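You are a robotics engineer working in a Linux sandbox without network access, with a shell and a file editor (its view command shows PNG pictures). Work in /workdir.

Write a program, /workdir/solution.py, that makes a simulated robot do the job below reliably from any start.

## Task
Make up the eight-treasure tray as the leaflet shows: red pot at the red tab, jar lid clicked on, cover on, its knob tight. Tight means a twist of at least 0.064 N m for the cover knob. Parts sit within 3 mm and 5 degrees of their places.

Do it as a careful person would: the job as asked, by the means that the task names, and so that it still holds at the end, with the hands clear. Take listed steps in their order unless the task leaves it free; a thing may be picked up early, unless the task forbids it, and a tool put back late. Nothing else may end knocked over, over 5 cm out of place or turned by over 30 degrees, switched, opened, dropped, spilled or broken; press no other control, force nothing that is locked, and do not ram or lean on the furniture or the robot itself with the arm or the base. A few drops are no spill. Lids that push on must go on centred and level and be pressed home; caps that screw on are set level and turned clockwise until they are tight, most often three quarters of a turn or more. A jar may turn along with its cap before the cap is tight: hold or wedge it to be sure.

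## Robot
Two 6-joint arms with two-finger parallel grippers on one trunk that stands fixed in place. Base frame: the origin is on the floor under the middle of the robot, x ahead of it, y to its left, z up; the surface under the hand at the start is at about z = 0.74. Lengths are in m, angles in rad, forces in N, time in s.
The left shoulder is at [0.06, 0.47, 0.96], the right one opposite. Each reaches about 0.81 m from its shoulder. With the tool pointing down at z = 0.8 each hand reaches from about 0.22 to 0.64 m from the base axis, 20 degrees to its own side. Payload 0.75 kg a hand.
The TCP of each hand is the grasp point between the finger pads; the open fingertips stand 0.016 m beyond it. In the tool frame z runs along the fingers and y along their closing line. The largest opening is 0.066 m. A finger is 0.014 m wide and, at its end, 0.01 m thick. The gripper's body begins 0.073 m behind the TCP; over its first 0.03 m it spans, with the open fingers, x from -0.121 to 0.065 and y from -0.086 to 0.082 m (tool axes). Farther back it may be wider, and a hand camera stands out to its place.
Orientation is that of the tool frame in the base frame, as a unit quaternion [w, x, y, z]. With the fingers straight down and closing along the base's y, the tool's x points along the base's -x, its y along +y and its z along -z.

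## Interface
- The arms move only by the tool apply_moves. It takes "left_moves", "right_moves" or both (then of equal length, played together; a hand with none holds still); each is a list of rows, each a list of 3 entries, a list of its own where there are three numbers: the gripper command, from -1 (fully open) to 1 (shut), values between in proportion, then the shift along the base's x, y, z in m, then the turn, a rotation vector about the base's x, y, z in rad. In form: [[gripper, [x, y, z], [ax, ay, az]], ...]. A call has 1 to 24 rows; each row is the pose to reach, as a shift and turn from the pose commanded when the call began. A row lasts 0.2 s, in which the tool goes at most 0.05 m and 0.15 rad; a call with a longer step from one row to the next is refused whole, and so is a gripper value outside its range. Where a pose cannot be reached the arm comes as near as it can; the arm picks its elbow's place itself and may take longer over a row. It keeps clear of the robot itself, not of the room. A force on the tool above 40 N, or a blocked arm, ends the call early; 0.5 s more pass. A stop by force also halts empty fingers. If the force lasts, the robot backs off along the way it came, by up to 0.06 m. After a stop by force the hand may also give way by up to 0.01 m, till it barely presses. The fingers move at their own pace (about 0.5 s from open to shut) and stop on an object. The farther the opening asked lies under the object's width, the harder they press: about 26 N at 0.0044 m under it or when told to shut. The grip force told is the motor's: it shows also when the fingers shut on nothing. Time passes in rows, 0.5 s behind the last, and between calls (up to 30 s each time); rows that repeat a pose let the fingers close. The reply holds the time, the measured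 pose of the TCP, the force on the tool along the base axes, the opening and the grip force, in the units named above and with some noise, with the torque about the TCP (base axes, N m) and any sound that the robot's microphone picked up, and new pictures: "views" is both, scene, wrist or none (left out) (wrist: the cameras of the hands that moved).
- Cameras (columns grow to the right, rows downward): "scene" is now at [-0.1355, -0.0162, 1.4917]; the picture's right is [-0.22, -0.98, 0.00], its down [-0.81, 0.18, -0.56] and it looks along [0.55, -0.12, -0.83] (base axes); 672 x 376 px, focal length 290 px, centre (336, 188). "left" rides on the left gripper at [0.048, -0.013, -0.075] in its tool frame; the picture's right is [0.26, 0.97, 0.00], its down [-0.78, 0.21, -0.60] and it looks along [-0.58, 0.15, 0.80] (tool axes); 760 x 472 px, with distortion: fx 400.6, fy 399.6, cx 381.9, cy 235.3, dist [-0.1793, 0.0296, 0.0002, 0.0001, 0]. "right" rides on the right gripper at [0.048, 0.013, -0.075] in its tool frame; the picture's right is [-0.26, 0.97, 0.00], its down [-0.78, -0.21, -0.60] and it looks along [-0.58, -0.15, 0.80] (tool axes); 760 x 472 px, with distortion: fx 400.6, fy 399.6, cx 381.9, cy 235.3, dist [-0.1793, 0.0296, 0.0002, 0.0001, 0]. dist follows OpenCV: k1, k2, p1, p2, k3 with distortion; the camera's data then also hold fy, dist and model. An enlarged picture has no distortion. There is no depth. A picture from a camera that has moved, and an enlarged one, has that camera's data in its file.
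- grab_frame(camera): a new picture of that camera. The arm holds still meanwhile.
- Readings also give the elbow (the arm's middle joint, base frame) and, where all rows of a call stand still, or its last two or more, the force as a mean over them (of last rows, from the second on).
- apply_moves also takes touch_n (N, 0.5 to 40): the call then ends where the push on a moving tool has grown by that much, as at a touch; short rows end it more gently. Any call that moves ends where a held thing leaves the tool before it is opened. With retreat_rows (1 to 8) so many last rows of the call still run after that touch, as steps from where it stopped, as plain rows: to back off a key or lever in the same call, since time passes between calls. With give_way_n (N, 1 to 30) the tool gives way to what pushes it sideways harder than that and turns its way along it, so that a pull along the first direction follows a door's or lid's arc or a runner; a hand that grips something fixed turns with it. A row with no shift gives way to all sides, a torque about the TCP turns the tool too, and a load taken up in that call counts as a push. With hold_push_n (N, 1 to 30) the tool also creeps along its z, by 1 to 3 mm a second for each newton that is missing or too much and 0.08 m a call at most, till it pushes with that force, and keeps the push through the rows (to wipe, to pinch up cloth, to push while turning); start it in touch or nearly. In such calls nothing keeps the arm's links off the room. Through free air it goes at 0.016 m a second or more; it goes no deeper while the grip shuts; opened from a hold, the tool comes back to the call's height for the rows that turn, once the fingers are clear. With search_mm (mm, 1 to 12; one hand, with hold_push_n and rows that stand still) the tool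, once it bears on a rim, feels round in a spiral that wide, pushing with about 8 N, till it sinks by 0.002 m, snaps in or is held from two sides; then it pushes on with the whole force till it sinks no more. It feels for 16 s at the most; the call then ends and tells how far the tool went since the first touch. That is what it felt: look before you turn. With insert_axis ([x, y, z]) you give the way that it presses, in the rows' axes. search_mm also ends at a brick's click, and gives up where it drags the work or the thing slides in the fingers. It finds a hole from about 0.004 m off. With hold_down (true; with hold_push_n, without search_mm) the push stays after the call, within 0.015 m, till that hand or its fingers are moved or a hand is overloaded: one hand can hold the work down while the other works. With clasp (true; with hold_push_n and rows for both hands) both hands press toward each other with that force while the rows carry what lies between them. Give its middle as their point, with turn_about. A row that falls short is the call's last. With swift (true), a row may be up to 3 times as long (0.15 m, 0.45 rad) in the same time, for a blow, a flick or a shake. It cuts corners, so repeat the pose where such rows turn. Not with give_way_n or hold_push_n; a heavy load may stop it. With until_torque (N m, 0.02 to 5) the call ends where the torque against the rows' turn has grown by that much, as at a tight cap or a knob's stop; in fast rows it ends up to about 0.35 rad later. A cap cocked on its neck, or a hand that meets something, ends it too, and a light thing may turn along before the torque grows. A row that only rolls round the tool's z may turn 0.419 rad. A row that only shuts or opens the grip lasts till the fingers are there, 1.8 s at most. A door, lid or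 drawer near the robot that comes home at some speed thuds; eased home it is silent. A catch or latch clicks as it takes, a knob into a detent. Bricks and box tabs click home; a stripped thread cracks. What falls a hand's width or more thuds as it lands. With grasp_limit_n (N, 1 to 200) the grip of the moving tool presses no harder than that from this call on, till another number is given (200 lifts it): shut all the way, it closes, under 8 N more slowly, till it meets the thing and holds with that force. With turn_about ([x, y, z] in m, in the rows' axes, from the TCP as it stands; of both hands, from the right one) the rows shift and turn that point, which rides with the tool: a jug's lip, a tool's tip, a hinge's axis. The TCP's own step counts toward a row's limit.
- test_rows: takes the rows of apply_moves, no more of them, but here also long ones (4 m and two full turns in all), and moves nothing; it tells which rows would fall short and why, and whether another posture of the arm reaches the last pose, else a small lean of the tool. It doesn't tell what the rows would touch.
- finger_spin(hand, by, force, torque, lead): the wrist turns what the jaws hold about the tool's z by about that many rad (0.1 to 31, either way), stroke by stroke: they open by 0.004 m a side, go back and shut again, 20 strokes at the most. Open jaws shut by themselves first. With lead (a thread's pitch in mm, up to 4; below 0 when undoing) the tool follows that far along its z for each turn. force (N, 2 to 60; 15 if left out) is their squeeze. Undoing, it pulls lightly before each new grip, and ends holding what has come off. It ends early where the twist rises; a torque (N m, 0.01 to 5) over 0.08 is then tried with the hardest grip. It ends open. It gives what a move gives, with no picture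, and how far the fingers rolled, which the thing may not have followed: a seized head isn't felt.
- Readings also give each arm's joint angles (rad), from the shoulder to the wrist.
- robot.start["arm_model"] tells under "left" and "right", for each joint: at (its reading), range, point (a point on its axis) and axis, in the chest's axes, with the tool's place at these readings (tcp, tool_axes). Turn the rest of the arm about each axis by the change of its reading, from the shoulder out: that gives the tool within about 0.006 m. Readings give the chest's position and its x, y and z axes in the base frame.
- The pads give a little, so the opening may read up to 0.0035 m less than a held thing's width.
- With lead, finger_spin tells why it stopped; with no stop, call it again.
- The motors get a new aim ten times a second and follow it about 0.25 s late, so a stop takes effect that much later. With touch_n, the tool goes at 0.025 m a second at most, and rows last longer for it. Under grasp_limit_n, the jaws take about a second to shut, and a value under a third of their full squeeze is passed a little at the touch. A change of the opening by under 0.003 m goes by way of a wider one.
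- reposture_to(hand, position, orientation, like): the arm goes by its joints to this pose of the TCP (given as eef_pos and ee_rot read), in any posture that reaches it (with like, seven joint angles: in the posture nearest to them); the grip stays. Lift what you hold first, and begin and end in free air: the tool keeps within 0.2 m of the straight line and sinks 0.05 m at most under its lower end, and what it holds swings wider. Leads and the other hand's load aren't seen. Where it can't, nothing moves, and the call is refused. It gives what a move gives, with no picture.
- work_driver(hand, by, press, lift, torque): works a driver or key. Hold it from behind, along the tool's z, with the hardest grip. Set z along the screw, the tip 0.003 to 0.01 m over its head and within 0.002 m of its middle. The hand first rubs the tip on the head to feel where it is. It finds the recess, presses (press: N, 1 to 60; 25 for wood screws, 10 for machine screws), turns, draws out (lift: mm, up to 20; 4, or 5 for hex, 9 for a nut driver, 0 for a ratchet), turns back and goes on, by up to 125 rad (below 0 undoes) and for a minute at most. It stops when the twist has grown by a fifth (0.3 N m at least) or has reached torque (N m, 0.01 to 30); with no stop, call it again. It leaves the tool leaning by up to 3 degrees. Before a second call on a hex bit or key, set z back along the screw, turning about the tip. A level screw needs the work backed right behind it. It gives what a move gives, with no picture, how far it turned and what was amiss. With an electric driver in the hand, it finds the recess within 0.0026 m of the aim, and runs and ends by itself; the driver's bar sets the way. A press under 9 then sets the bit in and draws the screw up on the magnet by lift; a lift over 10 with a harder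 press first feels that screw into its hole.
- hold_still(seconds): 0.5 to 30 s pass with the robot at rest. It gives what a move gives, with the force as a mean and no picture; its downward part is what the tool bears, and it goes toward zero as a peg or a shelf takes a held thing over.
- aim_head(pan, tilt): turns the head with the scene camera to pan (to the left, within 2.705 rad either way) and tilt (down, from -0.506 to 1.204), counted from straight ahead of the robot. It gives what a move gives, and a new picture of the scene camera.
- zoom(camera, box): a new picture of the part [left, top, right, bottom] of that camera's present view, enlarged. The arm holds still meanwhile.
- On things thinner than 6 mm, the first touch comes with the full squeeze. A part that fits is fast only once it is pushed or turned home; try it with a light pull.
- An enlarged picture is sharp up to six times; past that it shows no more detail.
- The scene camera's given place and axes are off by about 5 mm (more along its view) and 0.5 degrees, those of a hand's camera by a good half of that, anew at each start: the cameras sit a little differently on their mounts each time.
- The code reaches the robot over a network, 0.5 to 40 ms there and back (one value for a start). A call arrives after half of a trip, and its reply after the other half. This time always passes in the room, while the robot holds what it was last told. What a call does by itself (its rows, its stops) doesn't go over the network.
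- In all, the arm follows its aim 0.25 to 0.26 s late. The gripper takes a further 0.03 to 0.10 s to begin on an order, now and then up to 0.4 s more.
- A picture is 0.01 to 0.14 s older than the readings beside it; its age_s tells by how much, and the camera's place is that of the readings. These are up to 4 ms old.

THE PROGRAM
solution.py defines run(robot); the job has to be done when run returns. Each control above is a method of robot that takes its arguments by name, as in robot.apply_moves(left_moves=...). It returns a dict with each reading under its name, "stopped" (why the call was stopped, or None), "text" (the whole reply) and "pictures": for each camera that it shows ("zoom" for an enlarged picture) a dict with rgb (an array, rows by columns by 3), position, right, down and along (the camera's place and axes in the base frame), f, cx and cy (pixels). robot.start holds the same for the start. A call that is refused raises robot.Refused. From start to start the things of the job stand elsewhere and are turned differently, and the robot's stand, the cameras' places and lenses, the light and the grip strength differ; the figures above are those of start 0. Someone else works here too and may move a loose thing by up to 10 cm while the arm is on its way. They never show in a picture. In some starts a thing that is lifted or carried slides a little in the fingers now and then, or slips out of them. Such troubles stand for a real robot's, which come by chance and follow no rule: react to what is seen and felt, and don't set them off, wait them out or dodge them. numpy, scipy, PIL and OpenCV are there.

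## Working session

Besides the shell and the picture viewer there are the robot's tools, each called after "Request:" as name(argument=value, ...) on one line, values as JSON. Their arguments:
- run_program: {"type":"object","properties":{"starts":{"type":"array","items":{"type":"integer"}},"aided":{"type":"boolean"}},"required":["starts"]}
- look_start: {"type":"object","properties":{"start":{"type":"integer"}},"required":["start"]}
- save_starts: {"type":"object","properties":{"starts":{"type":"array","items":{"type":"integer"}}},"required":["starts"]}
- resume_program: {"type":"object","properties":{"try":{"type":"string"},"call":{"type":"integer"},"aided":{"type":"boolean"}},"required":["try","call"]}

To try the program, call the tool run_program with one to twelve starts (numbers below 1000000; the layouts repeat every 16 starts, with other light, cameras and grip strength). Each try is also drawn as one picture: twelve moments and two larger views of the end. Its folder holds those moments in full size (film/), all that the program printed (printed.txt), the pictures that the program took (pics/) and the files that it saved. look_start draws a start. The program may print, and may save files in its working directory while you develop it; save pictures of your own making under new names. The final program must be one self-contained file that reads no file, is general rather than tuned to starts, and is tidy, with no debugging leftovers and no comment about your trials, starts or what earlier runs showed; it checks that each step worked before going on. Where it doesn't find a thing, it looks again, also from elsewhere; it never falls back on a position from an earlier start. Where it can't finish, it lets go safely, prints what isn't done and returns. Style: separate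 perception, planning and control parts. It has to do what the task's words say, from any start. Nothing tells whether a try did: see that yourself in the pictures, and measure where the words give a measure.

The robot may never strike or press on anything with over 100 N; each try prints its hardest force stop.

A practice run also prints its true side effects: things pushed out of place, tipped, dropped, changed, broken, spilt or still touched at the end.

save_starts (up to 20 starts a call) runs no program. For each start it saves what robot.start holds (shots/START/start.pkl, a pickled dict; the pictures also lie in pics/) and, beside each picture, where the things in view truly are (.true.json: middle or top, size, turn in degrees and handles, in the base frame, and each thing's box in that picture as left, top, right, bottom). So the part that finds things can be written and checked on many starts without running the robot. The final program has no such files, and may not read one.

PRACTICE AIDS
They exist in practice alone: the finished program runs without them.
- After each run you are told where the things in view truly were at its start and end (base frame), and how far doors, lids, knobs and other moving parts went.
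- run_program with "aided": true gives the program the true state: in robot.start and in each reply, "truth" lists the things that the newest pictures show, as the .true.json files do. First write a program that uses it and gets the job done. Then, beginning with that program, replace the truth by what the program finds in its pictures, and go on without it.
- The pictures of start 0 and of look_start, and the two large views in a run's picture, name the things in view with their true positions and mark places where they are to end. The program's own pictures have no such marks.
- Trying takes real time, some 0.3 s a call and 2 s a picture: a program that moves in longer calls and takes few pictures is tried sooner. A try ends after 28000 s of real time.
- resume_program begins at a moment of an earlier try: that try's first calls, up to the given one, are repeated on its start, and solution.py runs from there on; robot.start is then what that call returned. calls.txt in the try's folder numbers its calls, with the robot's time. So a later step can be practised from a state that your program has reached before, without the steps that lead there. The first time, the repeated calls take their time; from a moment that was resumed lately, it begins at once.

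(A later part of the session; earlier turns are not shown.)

```bash
cd /workdir && cat src/30_planner.py src/40_arm.py
```

```text
# ======================================================================================================
# Planning: grips, routes and paths
# ======================================================================================================

class Site:
    """The heights, over the table, of what stands on it: the given things and anything foreign."""

    CELL = 0.002

    def __init__(self, things, foreign):
        heights = np.zeros(table_grid(self.CELL).shape[:2], np.float32)
        solids = [carry(thing.pose, solid.corners) for thing in things for solid in thing.shape.solids + thing.shape.glass]
        for corners in sorted(solids, key=lambda corners: corners[:, 2].max()):
            self.draw(heights, corners, corners[:, 2].max() - TABLE_Z)
        foreign = cv2.resize(foreign, heights.shape[::-1], interpolation=cv2.INTER_NEAREST)
        self.taken = (heights > 0) | (foreign > 0.012)
        self.tight, self.roomy, self.foreign = self.grown(heights, 0.003), self.grown(heights, 0.012), self.grown(foreign, 0.01)

    @classmethod
    def draw(cls, image, corners, value):
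        cells = np.round((corners[:, :2] - WORK_AREA[0]) / cls.CELL)[:, ::-1].astype(np.int32)
        cv2.fillConvexPoly(image, cv2.convexHull(cells), float(value))

    def grown(self, heights, margin):
        size = 2 * round(margin / self.CELL) + 1
        return cv2.dilate(np.where(heights > 0, heights + margin, -0.002), cv2.getStructuringElement(cv2.MORPH_ELLIPSE, (size, size)))

    def cells(self, x, y):
        return tuple(np.clip(((values - low) / self.CELL + 0.5).astype(int), 0, size - 1)
                     for values, low, size in zip((x, y), WORK_AREA[0], self.taken.shape))

    def depths(self, poses, points):
        """For each pose, how deep the points reach into the things (with a tight and a roomy margin) and into
        anything foreign; below 0 they are clear."""
        depths = []
        for part in np.array_split(poses, 1 + len(poses) // 2000):
            x, y, z = np.moveaxis(part[:, :3] @ np.c_[points, np.ones(len(points))].T, 1, 0)
            cells = self.cells(x, y)
            depths.append([(heights[cells] + TABLE_Z - z).max(axis=1) for heights in (self.tight, self.roomy, self.foreign)])
        return np.hstack(depths)


class Leg:
    """One pick and place: the arm, the tool's pose in the thing's frame and the width that it grips. The thing goes to
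    `spot` on the table or, without one, to its place in the tray, turned by `turn`."""

    def __init__(self, thing, arm, grip, width, spot=None, turn=0.0):
        self.thing, self.arm, self.grip, self.width, self.spot, self.turn = thing, arm, grip, width, spot, turn
        self.gap = min(WIDEST_GAP, width + 2 * thing.handle.play)


class Planner:
    """Chooses arms, grips and paths. A grip has an azimuth, and a lean about the line along which the fingers close;
    leaning outward lengthens the reach."""

    AZIMUTHS, LEANS = np.arange(24) * 15 * DEG, np.arange(-20, 51, 5) * DEG
    SPOT_COST = 2.5

    def __init__(self, kit, arms, eyes):
        self.kit, self.arms, self.eyes = kit, arms, eyes
        self.bench = np.zeros(table_grid(Site.CELL).shape[:2], np.uint8)
        Site.draw(self.bench, np.vstack([thing.corners() for thing in kit.found()]), 1)
        self.bench = cv2.dilate(self.bench, np.ones((17, 41)))

    def site_without(self, thing):
        return Site([other for other in self.kit.found() if other is not thing], self.eyes.foreign)

    def grips(self, handle):
        """The tool's poses in the thing's frame, by azimuth and lean, and the width at each azimuth (nan: no grip)."""
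        def grip(azimuth, lean):
            rotation = rot_z(azimuth) @ rot_y(-lean) @ DOWN
            return pose_of(handle.place + (0.004 * np.cos(lean) + 0.005 * abs(np.sin(lean))) * UP - rotation @ PAD, rotation)

        widths = np.full(len(self.AZIMUTHS), np.nan)
        widths[::len(widths) // len(handle.widths)] = handle.widths
        return np.array([[grip(azimuth, lean) for lean in self.LEANS] for azimuth in self.AZIMUTHS]), widths

    @staticmethod
    def strain(arm, tools):
        """How awkward tool poses, and those a little above them, are for an arm; infinite where it can't take them."""
        cost = 0.6 * (np.arccos(np.clip(-tools[..., 2, 2], -1, 1)) / (45 * DEG)) ** 2
        for height in (0.0, 0.04):
            joints = arm.calibration.joints_for(raised(tools, height))
            cost = cost + (0.5 * ramp(joints[..., 1], 1.03, 1.19) ** 2 + 0.5 * ramp(joints[..., 2], 0.9, 0.53) ** 2
                           + 0.5 * ramp(joints[..., 4], 0.7, 0.35) ** 2 + 0.25 * joints[..., 3] ** 2 + 0.02 * joints[..., 5] ** 2)
            cost = np.where(arm.chain.leeway(joints) < 0, np.inf, cost)
        return cost

    def costs(self, arm, tools, gap, site, allowed=True):
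        """The strain of tool poses, with more for coming near anything."""
        costs = np.where(allowed, self.strain(arm, tools), np.inf)
        possible = np.isfinite(costs)
        if possible.any():
            tight, roomy, foreign = site.depths(tools[possible], hand_points(round(gap, 3)))
            costs[possible] += np.where(tight > 0, np.inf, ramp(roomy, 0, 0.012) + 50 * np.maximum(foreign, 0))
        return costs

    def route(self, thing, place, kept_free=None):
        """The first leg of the easiest way of a thing to a place: straight there, or to a spot where it can be gripped
        anew, by either hand. With `kept_free`, the corners of an area, it goes to a spot outside that area."""
        site, (grips, widths), gap = self.site_without(thing), self.grips(thing.handle), thing.handle.widest_gap
        turns = np.arange(0, 2 * np.pi - 0.01, thing.period or self.AZIMUTHS[1])
        goals, allowed = np.array([turned(place, turn) for turn in turns]), np.isfinite(widths)[:, None]
        fetch = np.array([self.costs(arm, thing.pose @ grips, gap, site, allowed) for arm in self.arms])
        deliver = np.array([self.costs(arm, goals[:, None, None] @ grips, gap, site, allowed) for arm in self.arms])
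        options = []
        if kept_free is None:
            swing = np.abs(wrapped(turns + yaw_of(place) - yaw_of(thing.pose)))
            totals = fetch[:, None] + deliver + 0.05 * swing[:, None, None]
            options = [(cost, Leg(thing, self.arms[k], grips[a, n], widths[a], turn=turns[t]), goals[t])
                       for cost, (k, t, a, n) in cheapest(totals, 40)]
            options = [next((option for option in options if self.can_carry(*option[1:])), (np.inf, None, None))]
        if not options or options[0][0] > self.SPOT_COST + 0.5:
            options += self.detours(thing, site, fetch, deliver.min(axis=1), kept_free)
        for cost, leg, goal in sorted(options, key=lambda option: option[0]):
            if leg and self.can_carry(leg, goal):
                leg.cost = cost
                return leg
        raise Trouble(f"no way found to bring the {thing.name} to its place")

    def detours(self, thing, site, fetch, deliver, kept_free):
        """Ways by a spot on the table, as (cost, first leg, spot)."""
        handle, (grips, widths) = thing.handle, self.grips(thing.handle)
        under_handle = pose_of(handle.place * [-1, -1, 0])
        places, room = self.spots(thing, site, kept_free)
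        if not len(places):
            return []
        tools = np.array([standing(place, 0) @ under_handle for place in places])[:, None, None] @ grips
        stay = np.array([self.costs(arm, tools, handle.widest_gap, site) for arm in self.arms])
        options = []
        for y, yaw in enumerate(self.AZIMUTHS):
            there = np.roll(stay, -y, axis=2)
            onward = (there + deliver[:, None]).min(axis=(0, 2, 3)) + room[:, y] + self.SPOT_COST
            for cost, (k, s, a, n) in cheapest(there + fetch[:, None] + onward[:, None, None], 4):
                spot = standing(places[s], yaw) @ under_handle
                options.append((cost, Leg(thing, self.arms[k], grips[a, n], widths[a], spot), spot))
        return options

    def spots(self, thing, site, kept_free):
        """Free places for a thing's handle, and the cost of the room that it has there in each azimuth."""
        free = (self.bench > 0) & ~site.taken
        free = free.astype(np.uint8)
        if kept_free is not None:
            Site.draw(free, kept_free, 0)
        distance = cv2.distanceTransform(free, cv2.DIST_L2, 5) * Site.CELL
        base = (thing.base_points() - thing.handle.place)[:, :2]
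        wanted = np.zeros_like(free, bool)
        wanted[::14, ::14] = True
        wanted[::2, ::2] |= (distance == cv2.dilate(distance, np.ones((5, 5))))[::2, ::2]
        places = table_grid(Site.CELL)[wanted & (distance > 0.5 * np.linalg.norm(base, axis=1).max())][:, :2]
        turned_base = np.array([base @ rot_z(yaw)[:2, :2].T for yaw in self.AZIMUTHS])
        room = distance[site.cells(*np.moveaxis(places[:, None, None] + turned_base, -1, 0))].min(axis=2)
        usable = room.max(axis=1, initial=0) > 0.006
        return places[usable], np.where(room > 0.006, 1.5 * ramp(room, 0.02, 0.006), np.inf)[usable]

    def can_carry(self, leg, goal):
        ends = leg.arm.calibration.joints_for(raised(np.array([leg.thing.pose, goal]) @ leg.grip, 0.05))
        return self.level_path(leg.arm, *ends)[1] < 15 * DEG

    @staticmethod
    def level_path(arm, start, end):
        """Joint angles from one posture to another that keep a load as level as the wrist allows, and the most that the
        load tips on the way."""
        plain = np.linspace(start, end, 25)
        poses = np.array([arm.chain.pose(joints) for joints in plain])
        up = unit(np.linspace(poses[0, 2, :3], poses[-1, 2, :3], len(poses)))
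        tips = np.cross(np.einsum("nij,nj->ni", poses[:, :3, :3], up), UP)
        for share in (1.0, 0.7, 0.4):
            path = arm.chain.solve(np.array([twisted(pose, np.r_[0, 0, 0, share * tip], pose[:3, 3] - Chain.HAND * pose[:3, 2])
                                             for pose, tip in zip(poses, tips)]))
            path[:, :3] = plain[:, :3]
            if path[:, 4].min() > 0.3 and np.abs(np.diff(path, axis=0)).max() < 0.4 and np.abs(path).max() < 3.05:
                return path, (1 - share) * np.linalg.norm(tips, axis=1).max()
        return plain, np.linalg.norm(tips, axis=1).max()

    def path(self, arm, goal):
        """Joint angles by which the tool goes up as far as needed, over everything on the way, and down to a pose."""
        site, start, reach = self.site_without(arm.load), arm.tool, arm.chain.within_reach
        points = hand_points(round(max(arm.gap, arm.wanted_gap), 2))
        if arm.load:
            points = np.vstack([points, carry(arm.hold, arm.load.base_points())])
        level = min(start[2, 3], goal[2, 3])
        for _ in range(12):
            rise, fall = (reach(arm.calibration.joints_for(np.array(
                [raised(pose, share * max(0, level - pose[2, 3])) for share in np.linspace(0, 1, 6)]))) for pose in (start, goal))
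            across = self.level_path(arm, rise[-1], fall[-1])[0] if arm.load else np.linspace(rise[-1], fall[-1], 25)
            depth = site.depths(np.array([arm.calibration.true_pose(joints) for joints in across]), points)[1:].max()
            if depth < 0:
                break
            level += depth + 0.004
        return np.vstack([rise, across, fall[::-1]])

    def tray_shift(self):
        """A small shift of the tray that brings all its places within easy reach, and the things in its way."""
        kit, options = self.kit, []
        goals = [(pot, kit.place_of(pot)) for pot in kit.pots if not pot.placed] + [(kit.knob, raised(kit.tray.pose, 0.064))]
        tools = []
        for thing, place in goals:
            grips, widths = self.grips(thing.handle)
            tools.append(place @ grips[np.isfinite(widths)])
        for shift in box(*[0.005 * np.arange(-8, 9)] * 2, (0,)):
            if length(shift) < 0.0405:
                worst = max(min(self.strain(arm, shifted(poses, shift)).min() for arm in self.arms) for poses in tools)
                in_way = [thing for thing in kit.found()[1:] if not thing.placed and shift.any() and
                          cv2.intersectConvexConvex(cv2.convexHull(self.swept(shift)[:, :2].astype(np.float32)), footprint(thing))[0] > 0]
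                options.append((min(worst, 9) + 0.5 * shift.any() + 15 * length(shift) + 0.8 * len(in_way), shift, in_way, worst))
        self.options = options
        return min(options, key=lambda option: option[0])[1:3]

    def swept(self, shift):
        """Corners of the area that the tray and its tab take up while they are shifted."""
        corners = carry(self.kit.tray.pose, np.vstack([octagon(0.1215, 0), box((0.137,), (-0.02, 0.02), (0,))]))
        return np.vstack([corners, corners + shift])


def cheapest(costs, count):
    """The lowest finite entries of an array, as (cost, index)."""
    flat = costs.ravel()
    best = np.argpartition(flat, min(count, len(flat) - 1))[:count]
    return [(flat[k], np.unravel_index(k, costs.shape)) for k in best[np.argsort(flat[best])] if np.isfinite(flat[k])]


# ======================================================================================================
# Control: the link to the robot, and its arms
# ======================================================================================================

class Link:
    """The robot and its newest readings."""

    def __init__(self, robot):
        self.robot, self.readings = robot, dict(robot.start)

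    def call(self, control, **arguments):
        try:
            reply = getattr(self.robot, control)(**arguments)
        except self.robot.Refused as refusal:
            raise Trouble(f"the robot refused {control}: {refusal}") from refusal
        self.readings.update(reply)
        return reply


class Arm:
    """One arm. Its soft joints sag and stick, so each command leads the joint angles that are wanted.

    `tool` is the true pose of the tool, `aim` the pose last commanded, `load` the thing in the hand and `hold` that
    thing's pose in the tool frame.
    """

    STIFFNESS = np.array([43.0, 265, 227, 18, 37, 10])  # N m / rad
    BREAKAWAY = np.array([0.001, 0.0015, 0.002, 0.002, 0.002, 0.002])  # a shorter way gets only a part of the lead

    def __init__(self, link, side):
        self.link, self.side, self.sign = link, side, 1 if side == "left" else -1
        self.chain = Chain(side, link.readings)
        self.calibration = Calibration(self.chain)
        self.aim = self.chain.pose(self.joints)
        self.mount = inverse(self.aim) @ camera_pose(link.readings["pictures"][side])
        self.rest = self.chain.solve(pose_of([0.3, 0.56 * self.sign, 1.03], rot_z(0.36 * self.sign) @ DOWN))
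        self.wanted_gap, self.bias = WIDEST_GAP, np.zeros(6)
        self.load = self.hold = None

    def reading(self, name):
        return self.link.readings[f"{self.side}_{name}"]

    @property
    def joints(self):
        """The joint angles, with the digits that their readings lack taken from the position of the tool."""
        joints = self.chain.from_reading(self.reading("joint angles"))
        jacobian = self.chain.jacobian(joints)[:3]
        miss = self.reading("eef_pos") - self.chain.pose(joints)[:3, 3]
        return joints + jacobian.T @ np.linalg.solve(jacobian @ jacobian.T + 0.02 * np.eye(3), miss)

    @property
    def tool(self):
        return self.calibration.true_pose(self.joints)

    @property
    def gap(self):
        return max(0.0, self.reading("finger_gap"))

    def lead(self, joints, senses, force):
        """How far the command must lie beyond the joints for them to get there, moving in these senses."""
        points, axes, pose = self.chain.links(joints)
        outreach = length((points[3] - points[0])[:2]) - 0.45
        levers = axes @ np.cross(pose[:3, 2], -UP)
        sag = np.array([0, -0.0193 - 0.045 * outreach, -0.0082, -0.019 * levers[3], -0.0095 * levers[4], 0])
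        friction = np.array([0.0053, 0.0127 + 0.02 * outreach, 0.0088, 0.0024, 0.0036, 0.0056])
        return sag + senses * friction + np.cross(axes, pose[:3, 3] - points) @ force / self.STIFFNESS

    def command(self, poses, **options):
        """Sends poses as rows, adding rows where a step would be too long."""
        rows, grip = [self.aim], float(np.clip(1 - 2 * self.wanted_gap / WIDEST_GAP, -1, 1))
        for pose in poses:
            start, step = rows[-1], twist_between(rows[-1], pose)
            count = int(max(length(step[:3]) / 0.048, length(step[3:]) / 0.145)) + 1
            rows += [twisted(start, step * (k + 1) / count, start[:3, 3]) for k in range(count)]
        for first in range(1, len(rows), 24):
            twists = [twist_between(self.aim, pose) for pose in rows[first:first + 24]]
            moves = {f"{self.side}_moves": [[grip, twist[:3].tolist(), twist[3:].tolist()] for twist in twists]}
            reply = self.link.call("apply_moves", views="none", **moves, **options)
            self.aim = rows[first:first + 24][-1]
            if reply["stopped"]:
                self.aim = self.chain.pose(self.joints)
                raise Trouble(f"the {self.side} arm was stopped: {reply['stopped']}")

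    def follow(self, path, speed, force=np.zeros(3), free=True):
        """Moves along a path of joint angles, easing in and out. In free air it learns from what is left of the way."""
        path = np.vstack([self.joints, self.chain.within_reach(path)])
        places = np.array([self.chain.pose(joints)[:3, 3] for joints in path])
        steps = np.maximum(np.linalg.norm(np.diff(places, axis=0), axis=1), 0.25 * np.abs(np.diff(path, axis=0)).max(axis=1))
        way = np.r_[0, np.cumsum(steps + 1e-9)]
        count = int(way[-1] / (0.2 * speed)) + 2
        shares = np.linspace(0, 1, count + 1)[1:]
        marks = way[-1] * (shares - 0.1 * np.sin(2 * np.pi * shares))
        previous, senses, poses = path[0], np.zeros(6), []
        for joints in np.stack([np.interp(marks, way, angles) for angles in path.T], axis=1):
            previous, senses = joints, np.clip(senses + (joints - previous) / self.BREAKAWAY, -1, 1)
            pose = self.chain.pose(joints + self.lead(joints, senses, force))
            poses.append(twisted(pose, self.bias, pose[:3, 3]))
        self.command(poses)
        if free:
            left = self.chain.jacobian(path[-1]) @ ((path[-1] - self.joints) * (np.abs(senses) > 0.99))
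            self.bias += 0.4 * left / max(1.0, length(left[:3]) / 0.008, length(left[3:]) / 0.03)

    def go(self, pose, speed=0.04, **options):
        """Moves the tool straight to a true pose."""
        start, step = self.tool, twist_between(self.tool, pose)
        line = np.array([twisted(start, share * step, start[:3, 3]) for share in np.linspace(0, 1, 9)[1:]])
        self.follow(self.calibration.joints_for(line), speed, **options)

    def miss(self, pose):
        """How far the tool is from a pose, sideways; height and turn count less."""
        step = twist_between(self.tool, pose)
        return length(step * [1, 1, 0.4, 0.04, 0.04, 0.04])

    def settle(self, pose, tolerance=0.001, tries=4):
        for _ in range(tries):
            if self.miss(pose) < tolerance:
                break
            self.go(pose)

    def swing_to(self, joints):
        """Goes to a posture by the robot's own planning, after which the commanded pose is known."""
        self.aim = self.chain.pose(joints)
        x, y, z, w = Rotation.from_matrix(self.aim[:3, :3]).as_quat()
        self.link.call("reposture_to", hand=self.side, position=self.aim[:3, 3].tolist(), orientation=[w, x, y, z],
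                       like=self.chain.as_reading(joints).tolist())

    def set_gap(self, gap, **options):
        self.wanted_gap = gap
        self.command([self.aim] * 2, **options)
```

```bash
cd /workdir && cat dev/hooks.py dev/x4.py dev/x5.py dev/p1.py dev/s1.py dev/s2.py dev/geo2.py dev/ed.py dev/mk.sh
```

```text
# ---- development only ----
import pickle, time
np.set_printoptions(precision=1, suppress=True, linewidth=220)
_N = [0]
_LOG = open('dev.txt', 'w')
def say(*a):
    print(*a, file=_LOG, flush=True)
def mm(v): return np.round(np.asarray(v) * 1e3, 1)
def show(T): return '%s %s' % (mm(T[:3, 3] - TABLE_Z * UP), np.round(vector_of(T[:3, :3]) / DEG, 1))
def draw(view, fit, scale=1):
    im = np.clip(view.image * 190, 0, 255).astype(np.uint8)[..., ::-1].copy()
    im[view.blind > 0] = im[view.blind > 0] * 0.7 + [60, 0, 0]
    for s in fit.sightings:
        if s.view is not view: continue
        px, _ = s.in_picture(); m, w = s.misses(2.0); ok = (abs(m) < 1.3) & (w > 0.15)
        for u, o in zip(px, ok):
            cv2.circle(im, tuple(np.round(u * 16).astype(int)), 14, (0, 255, 0) if o else (255, 0, 255), -1, cv2.LINE_AA, 4)
    return im
_NAMES = {'tray': 'lacquer tray', 'cover': 'tray cover'}
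def true_of(link, thing):
    for t in link.readings.get('truth') or []:
        if t['name'] == _NAMES.get(thing.name, thing.name.replace(' pot', ' snack pot')): return t
_look = Eyes.look
def look(self, arm, *doubtful):
    before = arm.tool; t0 = time.process_time()
    state = dict(poses=[t.pose for t in self.kit.things], placed=[t.placed for t in self.kit.things], side=arm.side, joints=arm.joints, gap=arm.gap,
                 cal=(arm.calibration.state.copy(), arm.calibration.covariance.copy(), arm.calibration.last_joints), mount=arm.mount, hold=arm.hold,
                 load=arm.load and arm.load.name, doubtful=[t.name for t in doubtful])
    amiss = _look(self, arm, *doubtful); _N[0] += 1
    state.update(picture={k: (v if k != 'rgb' else cv2.imencode('.png', v)[1]) for k, v in self.link.readings['pictures'][arm.side].items()}, truth=self.link.readings.get('truth'),
                 after=[t.pose for t in self.kit.things], camera=self.view.camera.pose)
    pickle.dump(state, open('look%03d.pkl' % _N[0], 'wb'))
    cv2.imwrite('look%03d.jpg' % _N[0], draw(self.view, self.fit))
    d = twist_between(before, arm.tool)
    say('  look%03d t=%.0f %s corr' % (_N[0], self.link.readings['time_s'], arm.side), mm(d[:3]), np.round(d[3:] / DEG, 1), 'sd', mm(np.sqrt(np.diag(self.view.camera.covariance))[:3]),
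        ' '.join('%s:%d/%d' % (t.name.replace('seed ', '').replace('jar ', '').replace('cover ', '')[:3], self.fit.support(t)[0], self.fit.expected(t)) for t in self.kit.found() if self.fit.expected(t) > 10),
        'AMISS %s' % [t.name for t in amiss] if amiss else '', '%.1fs' % (time.process_time() - t0))
    return amiss
Eyes.look = look
def run(robot):
    link=Link(robot); kit=Kit(); eyes=Eyes(link,kit)
    arms=[Arm(link,s) for s in ('left','right')]; L,R=arms
    for a in arms: a.swing_to(a.rest)
    for a in arms:
        m=a.mount; say(a.side,eyes.find_mount(a),mm(twist_between(m,a.mount)))
    eyes.aim_head(0,0.9); eyes.survey()
    say([(t.name,show(t.pose)) for t in kit.found()])
    def to(a,T,speed=0.2): a.follow(np.linspace(a.joints,a.calibration.joints_for(T),20)[1:],speed)
    def grasp(place,az,lean):
        Rm=rot_z(az)@rot_y(-lean)@DOWN
        return pose_of(place-Rm@(FINGERTIP-[0,0,0.004]),Rm)
    # hand portraits
    for k,(p,Rm) in enumerate([([0.3,-0.1,1.0],rot_x(1.2)@rot_z(np.pi/2)@DOWN),([0.35,-0.1,1.0],rot_z(1.57)@rot_y(-0.8)@DOWN),([0.35,-0.1,1.0],rot_z(1.57)@rot_y(-1.2)@DOWN@rot_z(-1.0)),([0.35,-0.1,1.0],rot_z(1.57)@rot_y(-1.2)@DOWN@rot_z(0.7)),([0.35,-0.1,1.0],rot_z(1.57)@rot_y(-1.2)@DOWN@rot_z(-2.4))][1:]):
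        to(R,pose_of(p,Rm))
        if k==0: eyes.look(R); R.go(pose_of(p,Rm)); eyes.look(R)
        v=eyes.close_up(carry(R.tool,box((-.12,.07),(-.09,.09),(-.2,.02))))
        pickle.dump((link.readings['pictures']['zoom'],eyes.head.pose,R.tool,R.gap),open('hand%d.pkl'%k,'wb'))
    # press on the table
    R.want_gap(0)
    spot=np.array([0.64,-0.22,TABLE_Z+0.004])
    to(R,pose_of([0.45,-0.2,0.95],rot_z(0.5)@rot_y(-0.2)@DOWN))
    red=kit.pots[0]
    G=lambda: grasp(carry(red.pose,[-0.0075,0,0.041]),yaw_of(red.pose)+np.pi/2*0,0.0)
    R.want_gap(0.03)
    T=G(); to(R,shifted(T,0.025*T[:3,0]-0.06*T[:3,2])); eyes.look(R,red)
    R.go(raised(G(),0.025)); say('entry',mm(twist_between(R.tool,raised(G(),0.025)))); eyes.look(R,red)
    R.settle(raised(G(),0.02)); R.go(G()); say('down',mm(twist_between(R.tool,G()))); R.settle(G(),0.0015); say('down',mm(twist_between(R.tool,G())))
    eyes.look(R,red); say(true_of(link,red))
    R.set_gap(0); say('gap',R.gap,R.reading('grasp_force')); R.load,R.hold=red,inverse(R.tool)@red.pose
    eyes.look(R); say('hold',mm(R.hold[:3,3]),show(red.pose),true_of(link,red))
    T0=R.tool
    for F in (0,5,10,15,20,10,0):
        R.go(T0,force=-F*UP,free=False); r=link.call('hold_still',seconds=0.5); q=R.joints
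        say('F',F,mm(twist_between(T0,R.tool)),R.reading('contact_force'),R.reading('torque'),mm(R.chain.solve(R.aim)-q))
        if F==20: eyes.look(R); say(show(red.pose))
    R.go(raised(T0,0.05)); eyes.look(R); say('hold',mm(R.hold[:3,3]),show(red.pose),true_of(link,red))
    tool=lambda h,inw=0: raised(kit.place_of(red)@pose_of([inw,0,0]),h)@inverse(R.hold)
    say('leeway',R.chain.leeway(R.calibration.joints_for(tool(0.05))))
    to(R,tool(0.055),0.1); eyes.look(R,kit.tray); say('hold',mm(R.hold[:3,3]),show(red.pose),true_of(link,red))
    R.go(tool(0.03,0.002)); eyes.look(R,kit.tray); R.settle(tool(0.028,0.002)); say(mm(twist_between(R.tool,tool(0.028,0.002))))
    R.go(tool(0.017,0.001),0.02); say(mm(twist_between(R.tool,tool(0.017,0.001)))); 
    R.go(tool(-0.001),0.02,free=False); say(mm(twist_between(R.tool,tool(0)))); eyes.look(R,kit.tray); say(show(inverse(kit.place_of(red))@raised(red.pose,TABLE_Z)),true_of(link,red))
    R.set_gap(0.03); R.load=None; red.placed=True
    T=R.tool; R.go(raised(T,0.025)); R.go(shifted(T,0.025*T[:3,0]-0.06*T[:3,2])); eyes.look(R,red); say(show(inverse(kit.place_of(red))@raised(red.pose,TABLE_Z)),true_of(link,red),true_of(link,kit.tray))
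    # drag the tray by its right wall
    tr=kit.tray; W=lambda: grasp(carry(tr.pose,[0,0.1125,0.022]),0.0,0.0)
    T=W(); to(R,shifted(T,0.025*T[:3,0]-0.06*T[:3,2]),0.1); eyes.look(R,tr); R.go(raised(W(),0.02)); R.settle(raised(W(),0.02)); R.go(W()); R.set_gap(0); say('gap',R.gap)
    T=R.tool
    for k in (1,2,3):
        R.go(shifted(T,[0,-0.01*k,0]),0.02,free=False); say(mm(twist_between(T,R.tool)),R.reading('contact_force'))
    R.set_gap(0.03); R.go(raised(R.tool,0.06)); eyes.look(R,tr); say(show(tr.pose),true_of(link,tr))
    say(link.readings['text'])
    # close pictures of the cover, jar, lid and knob
    for a,t,az in ((R,kit.jar,0.3),(R,kit.lid,0.3),(R,kit.knob,0.2),(L,kit.cover,-0.4)):
        to(a,raised(a.tool,0.08))
        for lean,back in ((0.0,0.08),(0.5,0.05)):
            T=grasp(carry(t.pose,t.handle.place+0.01*UP),az,lean); T=shifted(T,0.02*T[:3,0]-back*T[:3,2]+0.03*UP*(lean>0))
            to(a,T); eyes.look(a,t)
    to(L,raised(L.tool,0.08))
def run(robot):
    link=Link(robot); R=Arm(link,'right'); c=R.chain
    q=np.array([0.9,0.9,0.9,0,1.0,0]); R.swing_to(q)
    for sh,el in ((0.9,0.6),(0.95,0.5),(0.95,0.42),(0.95,0.35),(1.0,0.28),(1.1,0.5),(1.17,0.5),(1.21,0.5),(1.24,0.5),(1.26,0.45),(1.1,0.6)):
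        q=np.array([0.9,sh,el,0,0.5,0]); q0=c.solve(R.aim) if False else None
        R.command([twisted(R.aim,twist_between(R.aim,c.pose(q))*k/6,R.aim[:3,3]) for k in range(1,7)])
        say(sh,el,mm(R.joints-q),mm(R.tool[:3,3]),link.readings['text'][:0], [l for l in link.readings['text'].split('\n') if 'reach' in l or 'short' in l])
    say(link.readings['text'])
    say(link.call('grab_frame',camera='right').keys())
exec(open('/workdir/dev/geo2.py').read())
import time,types
NAMES={'tray':'lacquer tray','cover':'tray cover'}
def setup(s):
    st=pickle.load(open(f'shots/{s}/start.pkl','rb')); link=types.SimpleNamespace(readings=st)
    arms=[Arm(link,h) for h in ('left','right')]; kit=Kit()
    poses,H=pickle.load(open(f'tmp/survey{s}.pkl','rb'))
    T={t['name']:t for t in json.load(open(f'shots/{s}/pics/000_scene.true.json'))['things']}
    E=np.median([P[:2,3]-T[n]['centre'][:2] for t,P in zip(kit.things,poses) if (n:=t.name.replace(' pot',' snack pot')) in T],axis=0)
    for t,P in zip(kit.things,poses): t.pose=shifted(P,[-E[0],-E[1],0])
    H=cv2.warpAffine(H,np.array([[1,0,-E[1]/.004],[0,1,-E[0]/.004]]),H.shape[::-1],flags=cv2.INTER_NEAREST)
    return kit,arms,Planner(kit,arms,types.SimpleNamespace(foreign=H))
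def desc(l,goal):
    return '%s%s%.0f(%.1f)'%(l.arm.side[0].upper(),'' if l.spot is None else '>%.2f,%.2f:'%tuple(l.spot[:2,3]),np.arcsin(l.grip[2,0])/-DEG,l.cost)
if __name__=='__main__':
  for s in map(int,sys.argv[1:]):
    kit,arms,pl=setup(s); t0=time.time(); out=[]
    shift,way=pl.tray_shift(); o=min(pl.options,key=lambda o:o[0]); z=[x[3] for x in pl.options if not x[1].round(6).any()]
    print(s,'shift',shift[:2]*1e3,[t.name for t in way],'worst %.2f (unshifted %.2f) %.1fs'%(o[3],z[0],time.time()-t0))
    for t in way:
        try:
            l=pl.route(t,shifted(kit.place_of(t),shift) if t not in(kit.lid,kit.knob) else raised(kit.tray.pose,.05),pl.swept(shift)); t.pose=l.spot; out.append('aside '+desc(l,None))
        except Trouble: out.append('aside FAIL')
    kit.tray.pose=shifted(kit.tray.pose,shift)
    for t in [kit.jar,kit.lid,*kit.pots,kit.cover,kit.knob]:
        txt=t.name.split()[0 if 'pot' in t.name else -1][:3]+':'
        for k in range(4):
            try: l=pl.route(t,kit.place_of(t))
            except Trouble: txt+='FAIL'; t.pose=kit.place_of(t); break
            txt+=desc(l,None)
            t.pose=l.spot if l.spot is not None else turned(kit.place_of(t),l.turn)
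            if l.spot is None: break
        t.placed=True; out.append(txt)
    print('   ',' '.join(out),'%.0fs'%(time.time()-t0),flush=True)
exec(open('/workdir/dev/geo2.py').read())
import time
NAMES={'tray':'lacquer tray','cover':'tray cover'}
def survey(s):
    d=glob.glob(f'runs/00[89]_start{s}/pics')[0]; p0=load(d+'/003_scene')
    cam=Body(campose(p0),doubt=free_doubt(.006,.01))
    V=[View(load(d+'/%03d_zoom'%i),cam) for i in (4,5,6,7)]
    kit=Kit(); t0=time.time()
    for t in kit.things: t.pose=locate(t,V,kit.found())
    miss=[t.name for t in kit.things if t.pose is None]
    for t in kit.found(): t.doubt=SOUGHT
    f=Fit(V,kit.found()).refine((5,3))
    f.shares=np.array([f.support(t)[1] for t in kit.found()])
    kit.tray.pose=turned(kit.tray.pose,tab_turn(kit.tray,V,kit.found()[1:]))
    return kit,V,f,miss,time.time()-t0
if __name__=='__main__':
  ims=[];out={}
  for s in map(int,sys.argv[1:]):
    kit,V,f,miss,dt=survey(s)
    T={t['name']:t for t in json.load(open(f'shots/{s}/pics/000_scene.true.json'))['things']}
    E=[];Y=[]
    for t in kit.found():
        tt=T.get(NAMES.get(t.name,t.name.replace(' pot',' snack pot')))
        if tt: E.append(t.pose[:2,3]-tt['centre'][:2]-[0.008*(t is kit.tray),0]); Y.append(wrapped(yaw_of(t.pose)-(tt['yaw']+90)*DEG,t.period) if t.period else 0)
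    E=np.array(E)*1e3
    print(s,miss,'%.1fs'%dt,'mean',E.mean(0),'max dev %.1f'%np.abs(E-E.mean(0)).max(),'yaw %.1f'%(np.abs(Y).max()/DEG),'tab %.0f'%(yaw_of(kit.tray.pose)/DEG),f.shares)
    H=foreign_heights(V,kit.found(),0.004)
    im=cv2.applyColorMap((H/0.15*255).astype(np.uint8),cv2.COLORMAP_JET)
    for t in kit.found(): cv2.polylines(im,[((footprint(t)[:,0]-WORK_AREA[0])/0.004)[:,::-1].astype(np.int32)],True,(255,255,255))
    ims.append(im[::-1,::-1]); pickle.dump(([t.pose for t in kit.things],H),open(f'tmp/survey{s}.pkl','wb'))
  tile(ims,'tmp/h%s.png'%sys.argv[1],4,450,242)
exec(open('/workdir/dev/geo2.py').read())
s=12
d=glob.glob(f'runs/00[89]_start{s}/pics')[0]; cam=Body(campose(load(d+'/003_scene')))
V=[View(load(d+'/%03d_zoom'%i),cam) for i in (4,5,6,7)]; kit=Kit(); t=kit.cover
L=sorted([(sc,pl,k) for k,v in enumerate(V) for sc,pl in blots(v,t)],key=lambda x:-x[0])
print(len(L))
for i,(sc,pl,k) in enumerate(L):
    if abs(pl[0]-.5)<.05 and abs(pl[1]-.24)<.05: print(i,sc,pl*1e3,k,fitted_near(V[k],t,pl,[]))
cv2.imwrite('tmp/a.png',np.vstack([np.hstack([np.clip(V[k].image[...,::-1]*200,0,255),np.repeat(V[k].paint_map('trim')[...,None],3,2)*255]) for k in (0,2)]))
import json,glob,pickle,sys
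for f in sorted(glob.glob('/workdir/src/*.py')): exec(compile(open(f).read(),f,'exec'))
np.set_printoptions(precision=2,suppress=True,linewidth=200)
def load(path):
    p=json.load(open(path+'.json')); p['rgb']=cv2.imread(path+'.png')[...,::-1].copy(); return p
def campose(p):
    R=np.array([p['right'],p['down'],p['along']]).T
    return pose_of(p['position'],Rotation.from_matrix(R).as_matrix())
def draw(view,fit,scale=2,crop=True):
    im=np.clip(view.image*170,0,255).astype(np.uint8)[...,::-1]
    im=cv2.resize(im,None,fx=scale,fy=scale,interpolation=cv2.INTER_CUBIC)
    allp=[]
    for s in fit.sightings:
        if s.view is not view: continue
        px,_=s.in_picture(); allp.append(px)
        ok=np.ones(len(px),bool)
        if s.offsets is not None:
            m,w=s.misses(2.0); ok=(abs(m)<1.3)&(w>0.15)
        for u,o in zip(px,ok):
            cv2.circle(im,tuple(np.round(((u+0.5)*scale-0.5)*16).astype(int)),20,(0,255,0) if o else (255,0,255),-1,cv2.LINE_AA,4)
    if crop and allp:
        a=np.vstack(allp)*scale; lo=np.maximum(a.min(0)-25,0).astype(int); hi=(a.max(0)+25).astype(int)
        im=im[lo[1]:hi[1],lo[0]:hi[0]]
    return im
def tile(ims,out,cols=2,w=760,h=480):
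    o=[]
    for im in ims:
        k=min(w/im.shape[1],h/im.shape[0]); im=cv2.resize(im,None,fx=k,fy=k,interpolation=cv2.INTER_AREA if k<1 else cv2.INTER_CUBIC)
        t=np.zeros((h,w,3),np.uint8); t[:im.shape[0],:im.shape[1]]=im[:h,:w]; o.append(t)
    while len(o)%cols: o.append(np.zeros_like(o[0]))
    cv2.imwrite(out,np.vstack([np.hstack(o[r:r+cols]) for r in range(0,len(o),cols)]))
from scipy.spatial import cKDTree
def shapefit(fit,make,P,names,bodies,sig=0.002,outer=3):
    """joint GN on shape params + poses of a Fit"""
    P=dict(P); P0=dict(P)
    for it in range(outer):
        for b,a in bodies: b.shape=make(P,*a)
        fit.refine((4,3))
        ns=len(names); size=6*len(fit.free)+ns
        prior=np.r_[np.concatenate([1/np.square(b.doubt) for b in fit.free]),np.full(ns,1/sig**2)]
        N=np.diag(prior); g=-prior*np.r_[fit.twists.ravel(),[P[n]-P0[n] for n in names]]
        alt={}
        for n in names:
            Q=dict(P); Q[n]+=1e-4
            alt[n]={id(b):make(Q,*a) for b,a in bodies}
        for s in fit.sightings:
            m,w=s.misses(1.5); pts,gr=s.gradients(); J=np.zeros((len(m),size))
            for body,sign in ((s.body,1),(s.view.camera,-1)):
                if body in fit.free:
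                    k=fit.free.index(body); J[:,6*k:6*k+6]=sign*np.hstack([gr,np.cross(pts-fit.pivots[k]-fit.twists[k,:3],gr)])
            if id(s.body) in alt[names[0]]:
                eye=carry(inverse(s.body.pose),s.view.eye)
                for j,n in enumerate(names):
                    sh=alt[n][id(s.body)]
                    E=np.concatenate([p.outline(eye) for p in sh.solids+sh.borders if p.paint])
                    key=lambda e:np.hstack([e[:,0],0.004*e[:,2]])
                    dd,i=cKDTree(key(E)).query(key(s.edges))
                    d=E[i,0]-s.edges[:,0]; d-=E[i,1]*np.einsum('nj,nj->n',d,E[i,1])[:,None]
                    d[np.linalg.norm(d,axis=1)>4e-4]=0
                    J[:,size-ns+j]=np.einsum('nj,nj->n',d@s.body.pose[:3,:3].T,gr)/1e-4
            W=J.T*w/1.5**2; N+=W@J; g+=W@m
        C=np.linalg.inv(N); x=C@g
        for j,n in enumerate(names): P[n]+=x[size-ns+j]
        fit.twists+=x[:size-ns].reshape(-1,6)
        for k,b in enumerate(fit.free): b.pose=twisted(fit.origins[k],fit.twists[k],fit.pivots[k])
    print('  '.join('%s=%.2f(%.2f)'%(n,P[n]*1e3,np.sqrt(C[size-ns+j,size-ns+j])*1e3) for j,n in enumerate(names)))
    for b,a in bodies: b.shape=make(P,*a)
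    fit.refine((3,))
    return P
def loadlook(path,after=True):
    st=pickle.load(open(path,'rb')); p=dict(st['picture']); p['rgb']=cv2.imdecode(p['rgb'],1)
    kit=Kit()
    for t,P,pl in zip(kit.things,st['after' if after else 'poses'],st['placed']): t.pose=P; t.placed=pl
    v=View(p,Body(st['camera'],doubt=free_doubt(.003,.02)))
    v.blind=v.silhouette(st['camera']@inverse(st['mount']),finger_shape(round(st['gap'],3)).solids,7)
    return st,kit,v
def crop(v,pts,margin=12,gain=200):
    u=v.project(pts); lo=np.maximum(u.min(0)-margin,0).astype(int); hi=(u.max(0)+margin).astype(int)
    return np.clip(v.image[lo[1]:hi[1],lo[0]:hi[0],::-1]*gain,0,255).astype(np.uint8)
def edit(p,*pairs):
    p='/workdir/'+p; s=open(p).read()
    for a,b in pairs:
        assert s.count(a)>=1,(p,a)
        s=s.replace(a,b)
    open(p,'w').write(s)
def between(p,a,b,new):
    p='/workdir/'+p; s=open(p).read(); i=s.index(a); j=s.index(b,i) if b else len(s)
    open(p,'w').write(s[:i]+new+s[j:])
#!/bin/bash
cd /workdir; cat src/*.py "$@" > solution.py; python3 -m py_compile solution.py && echo built
```

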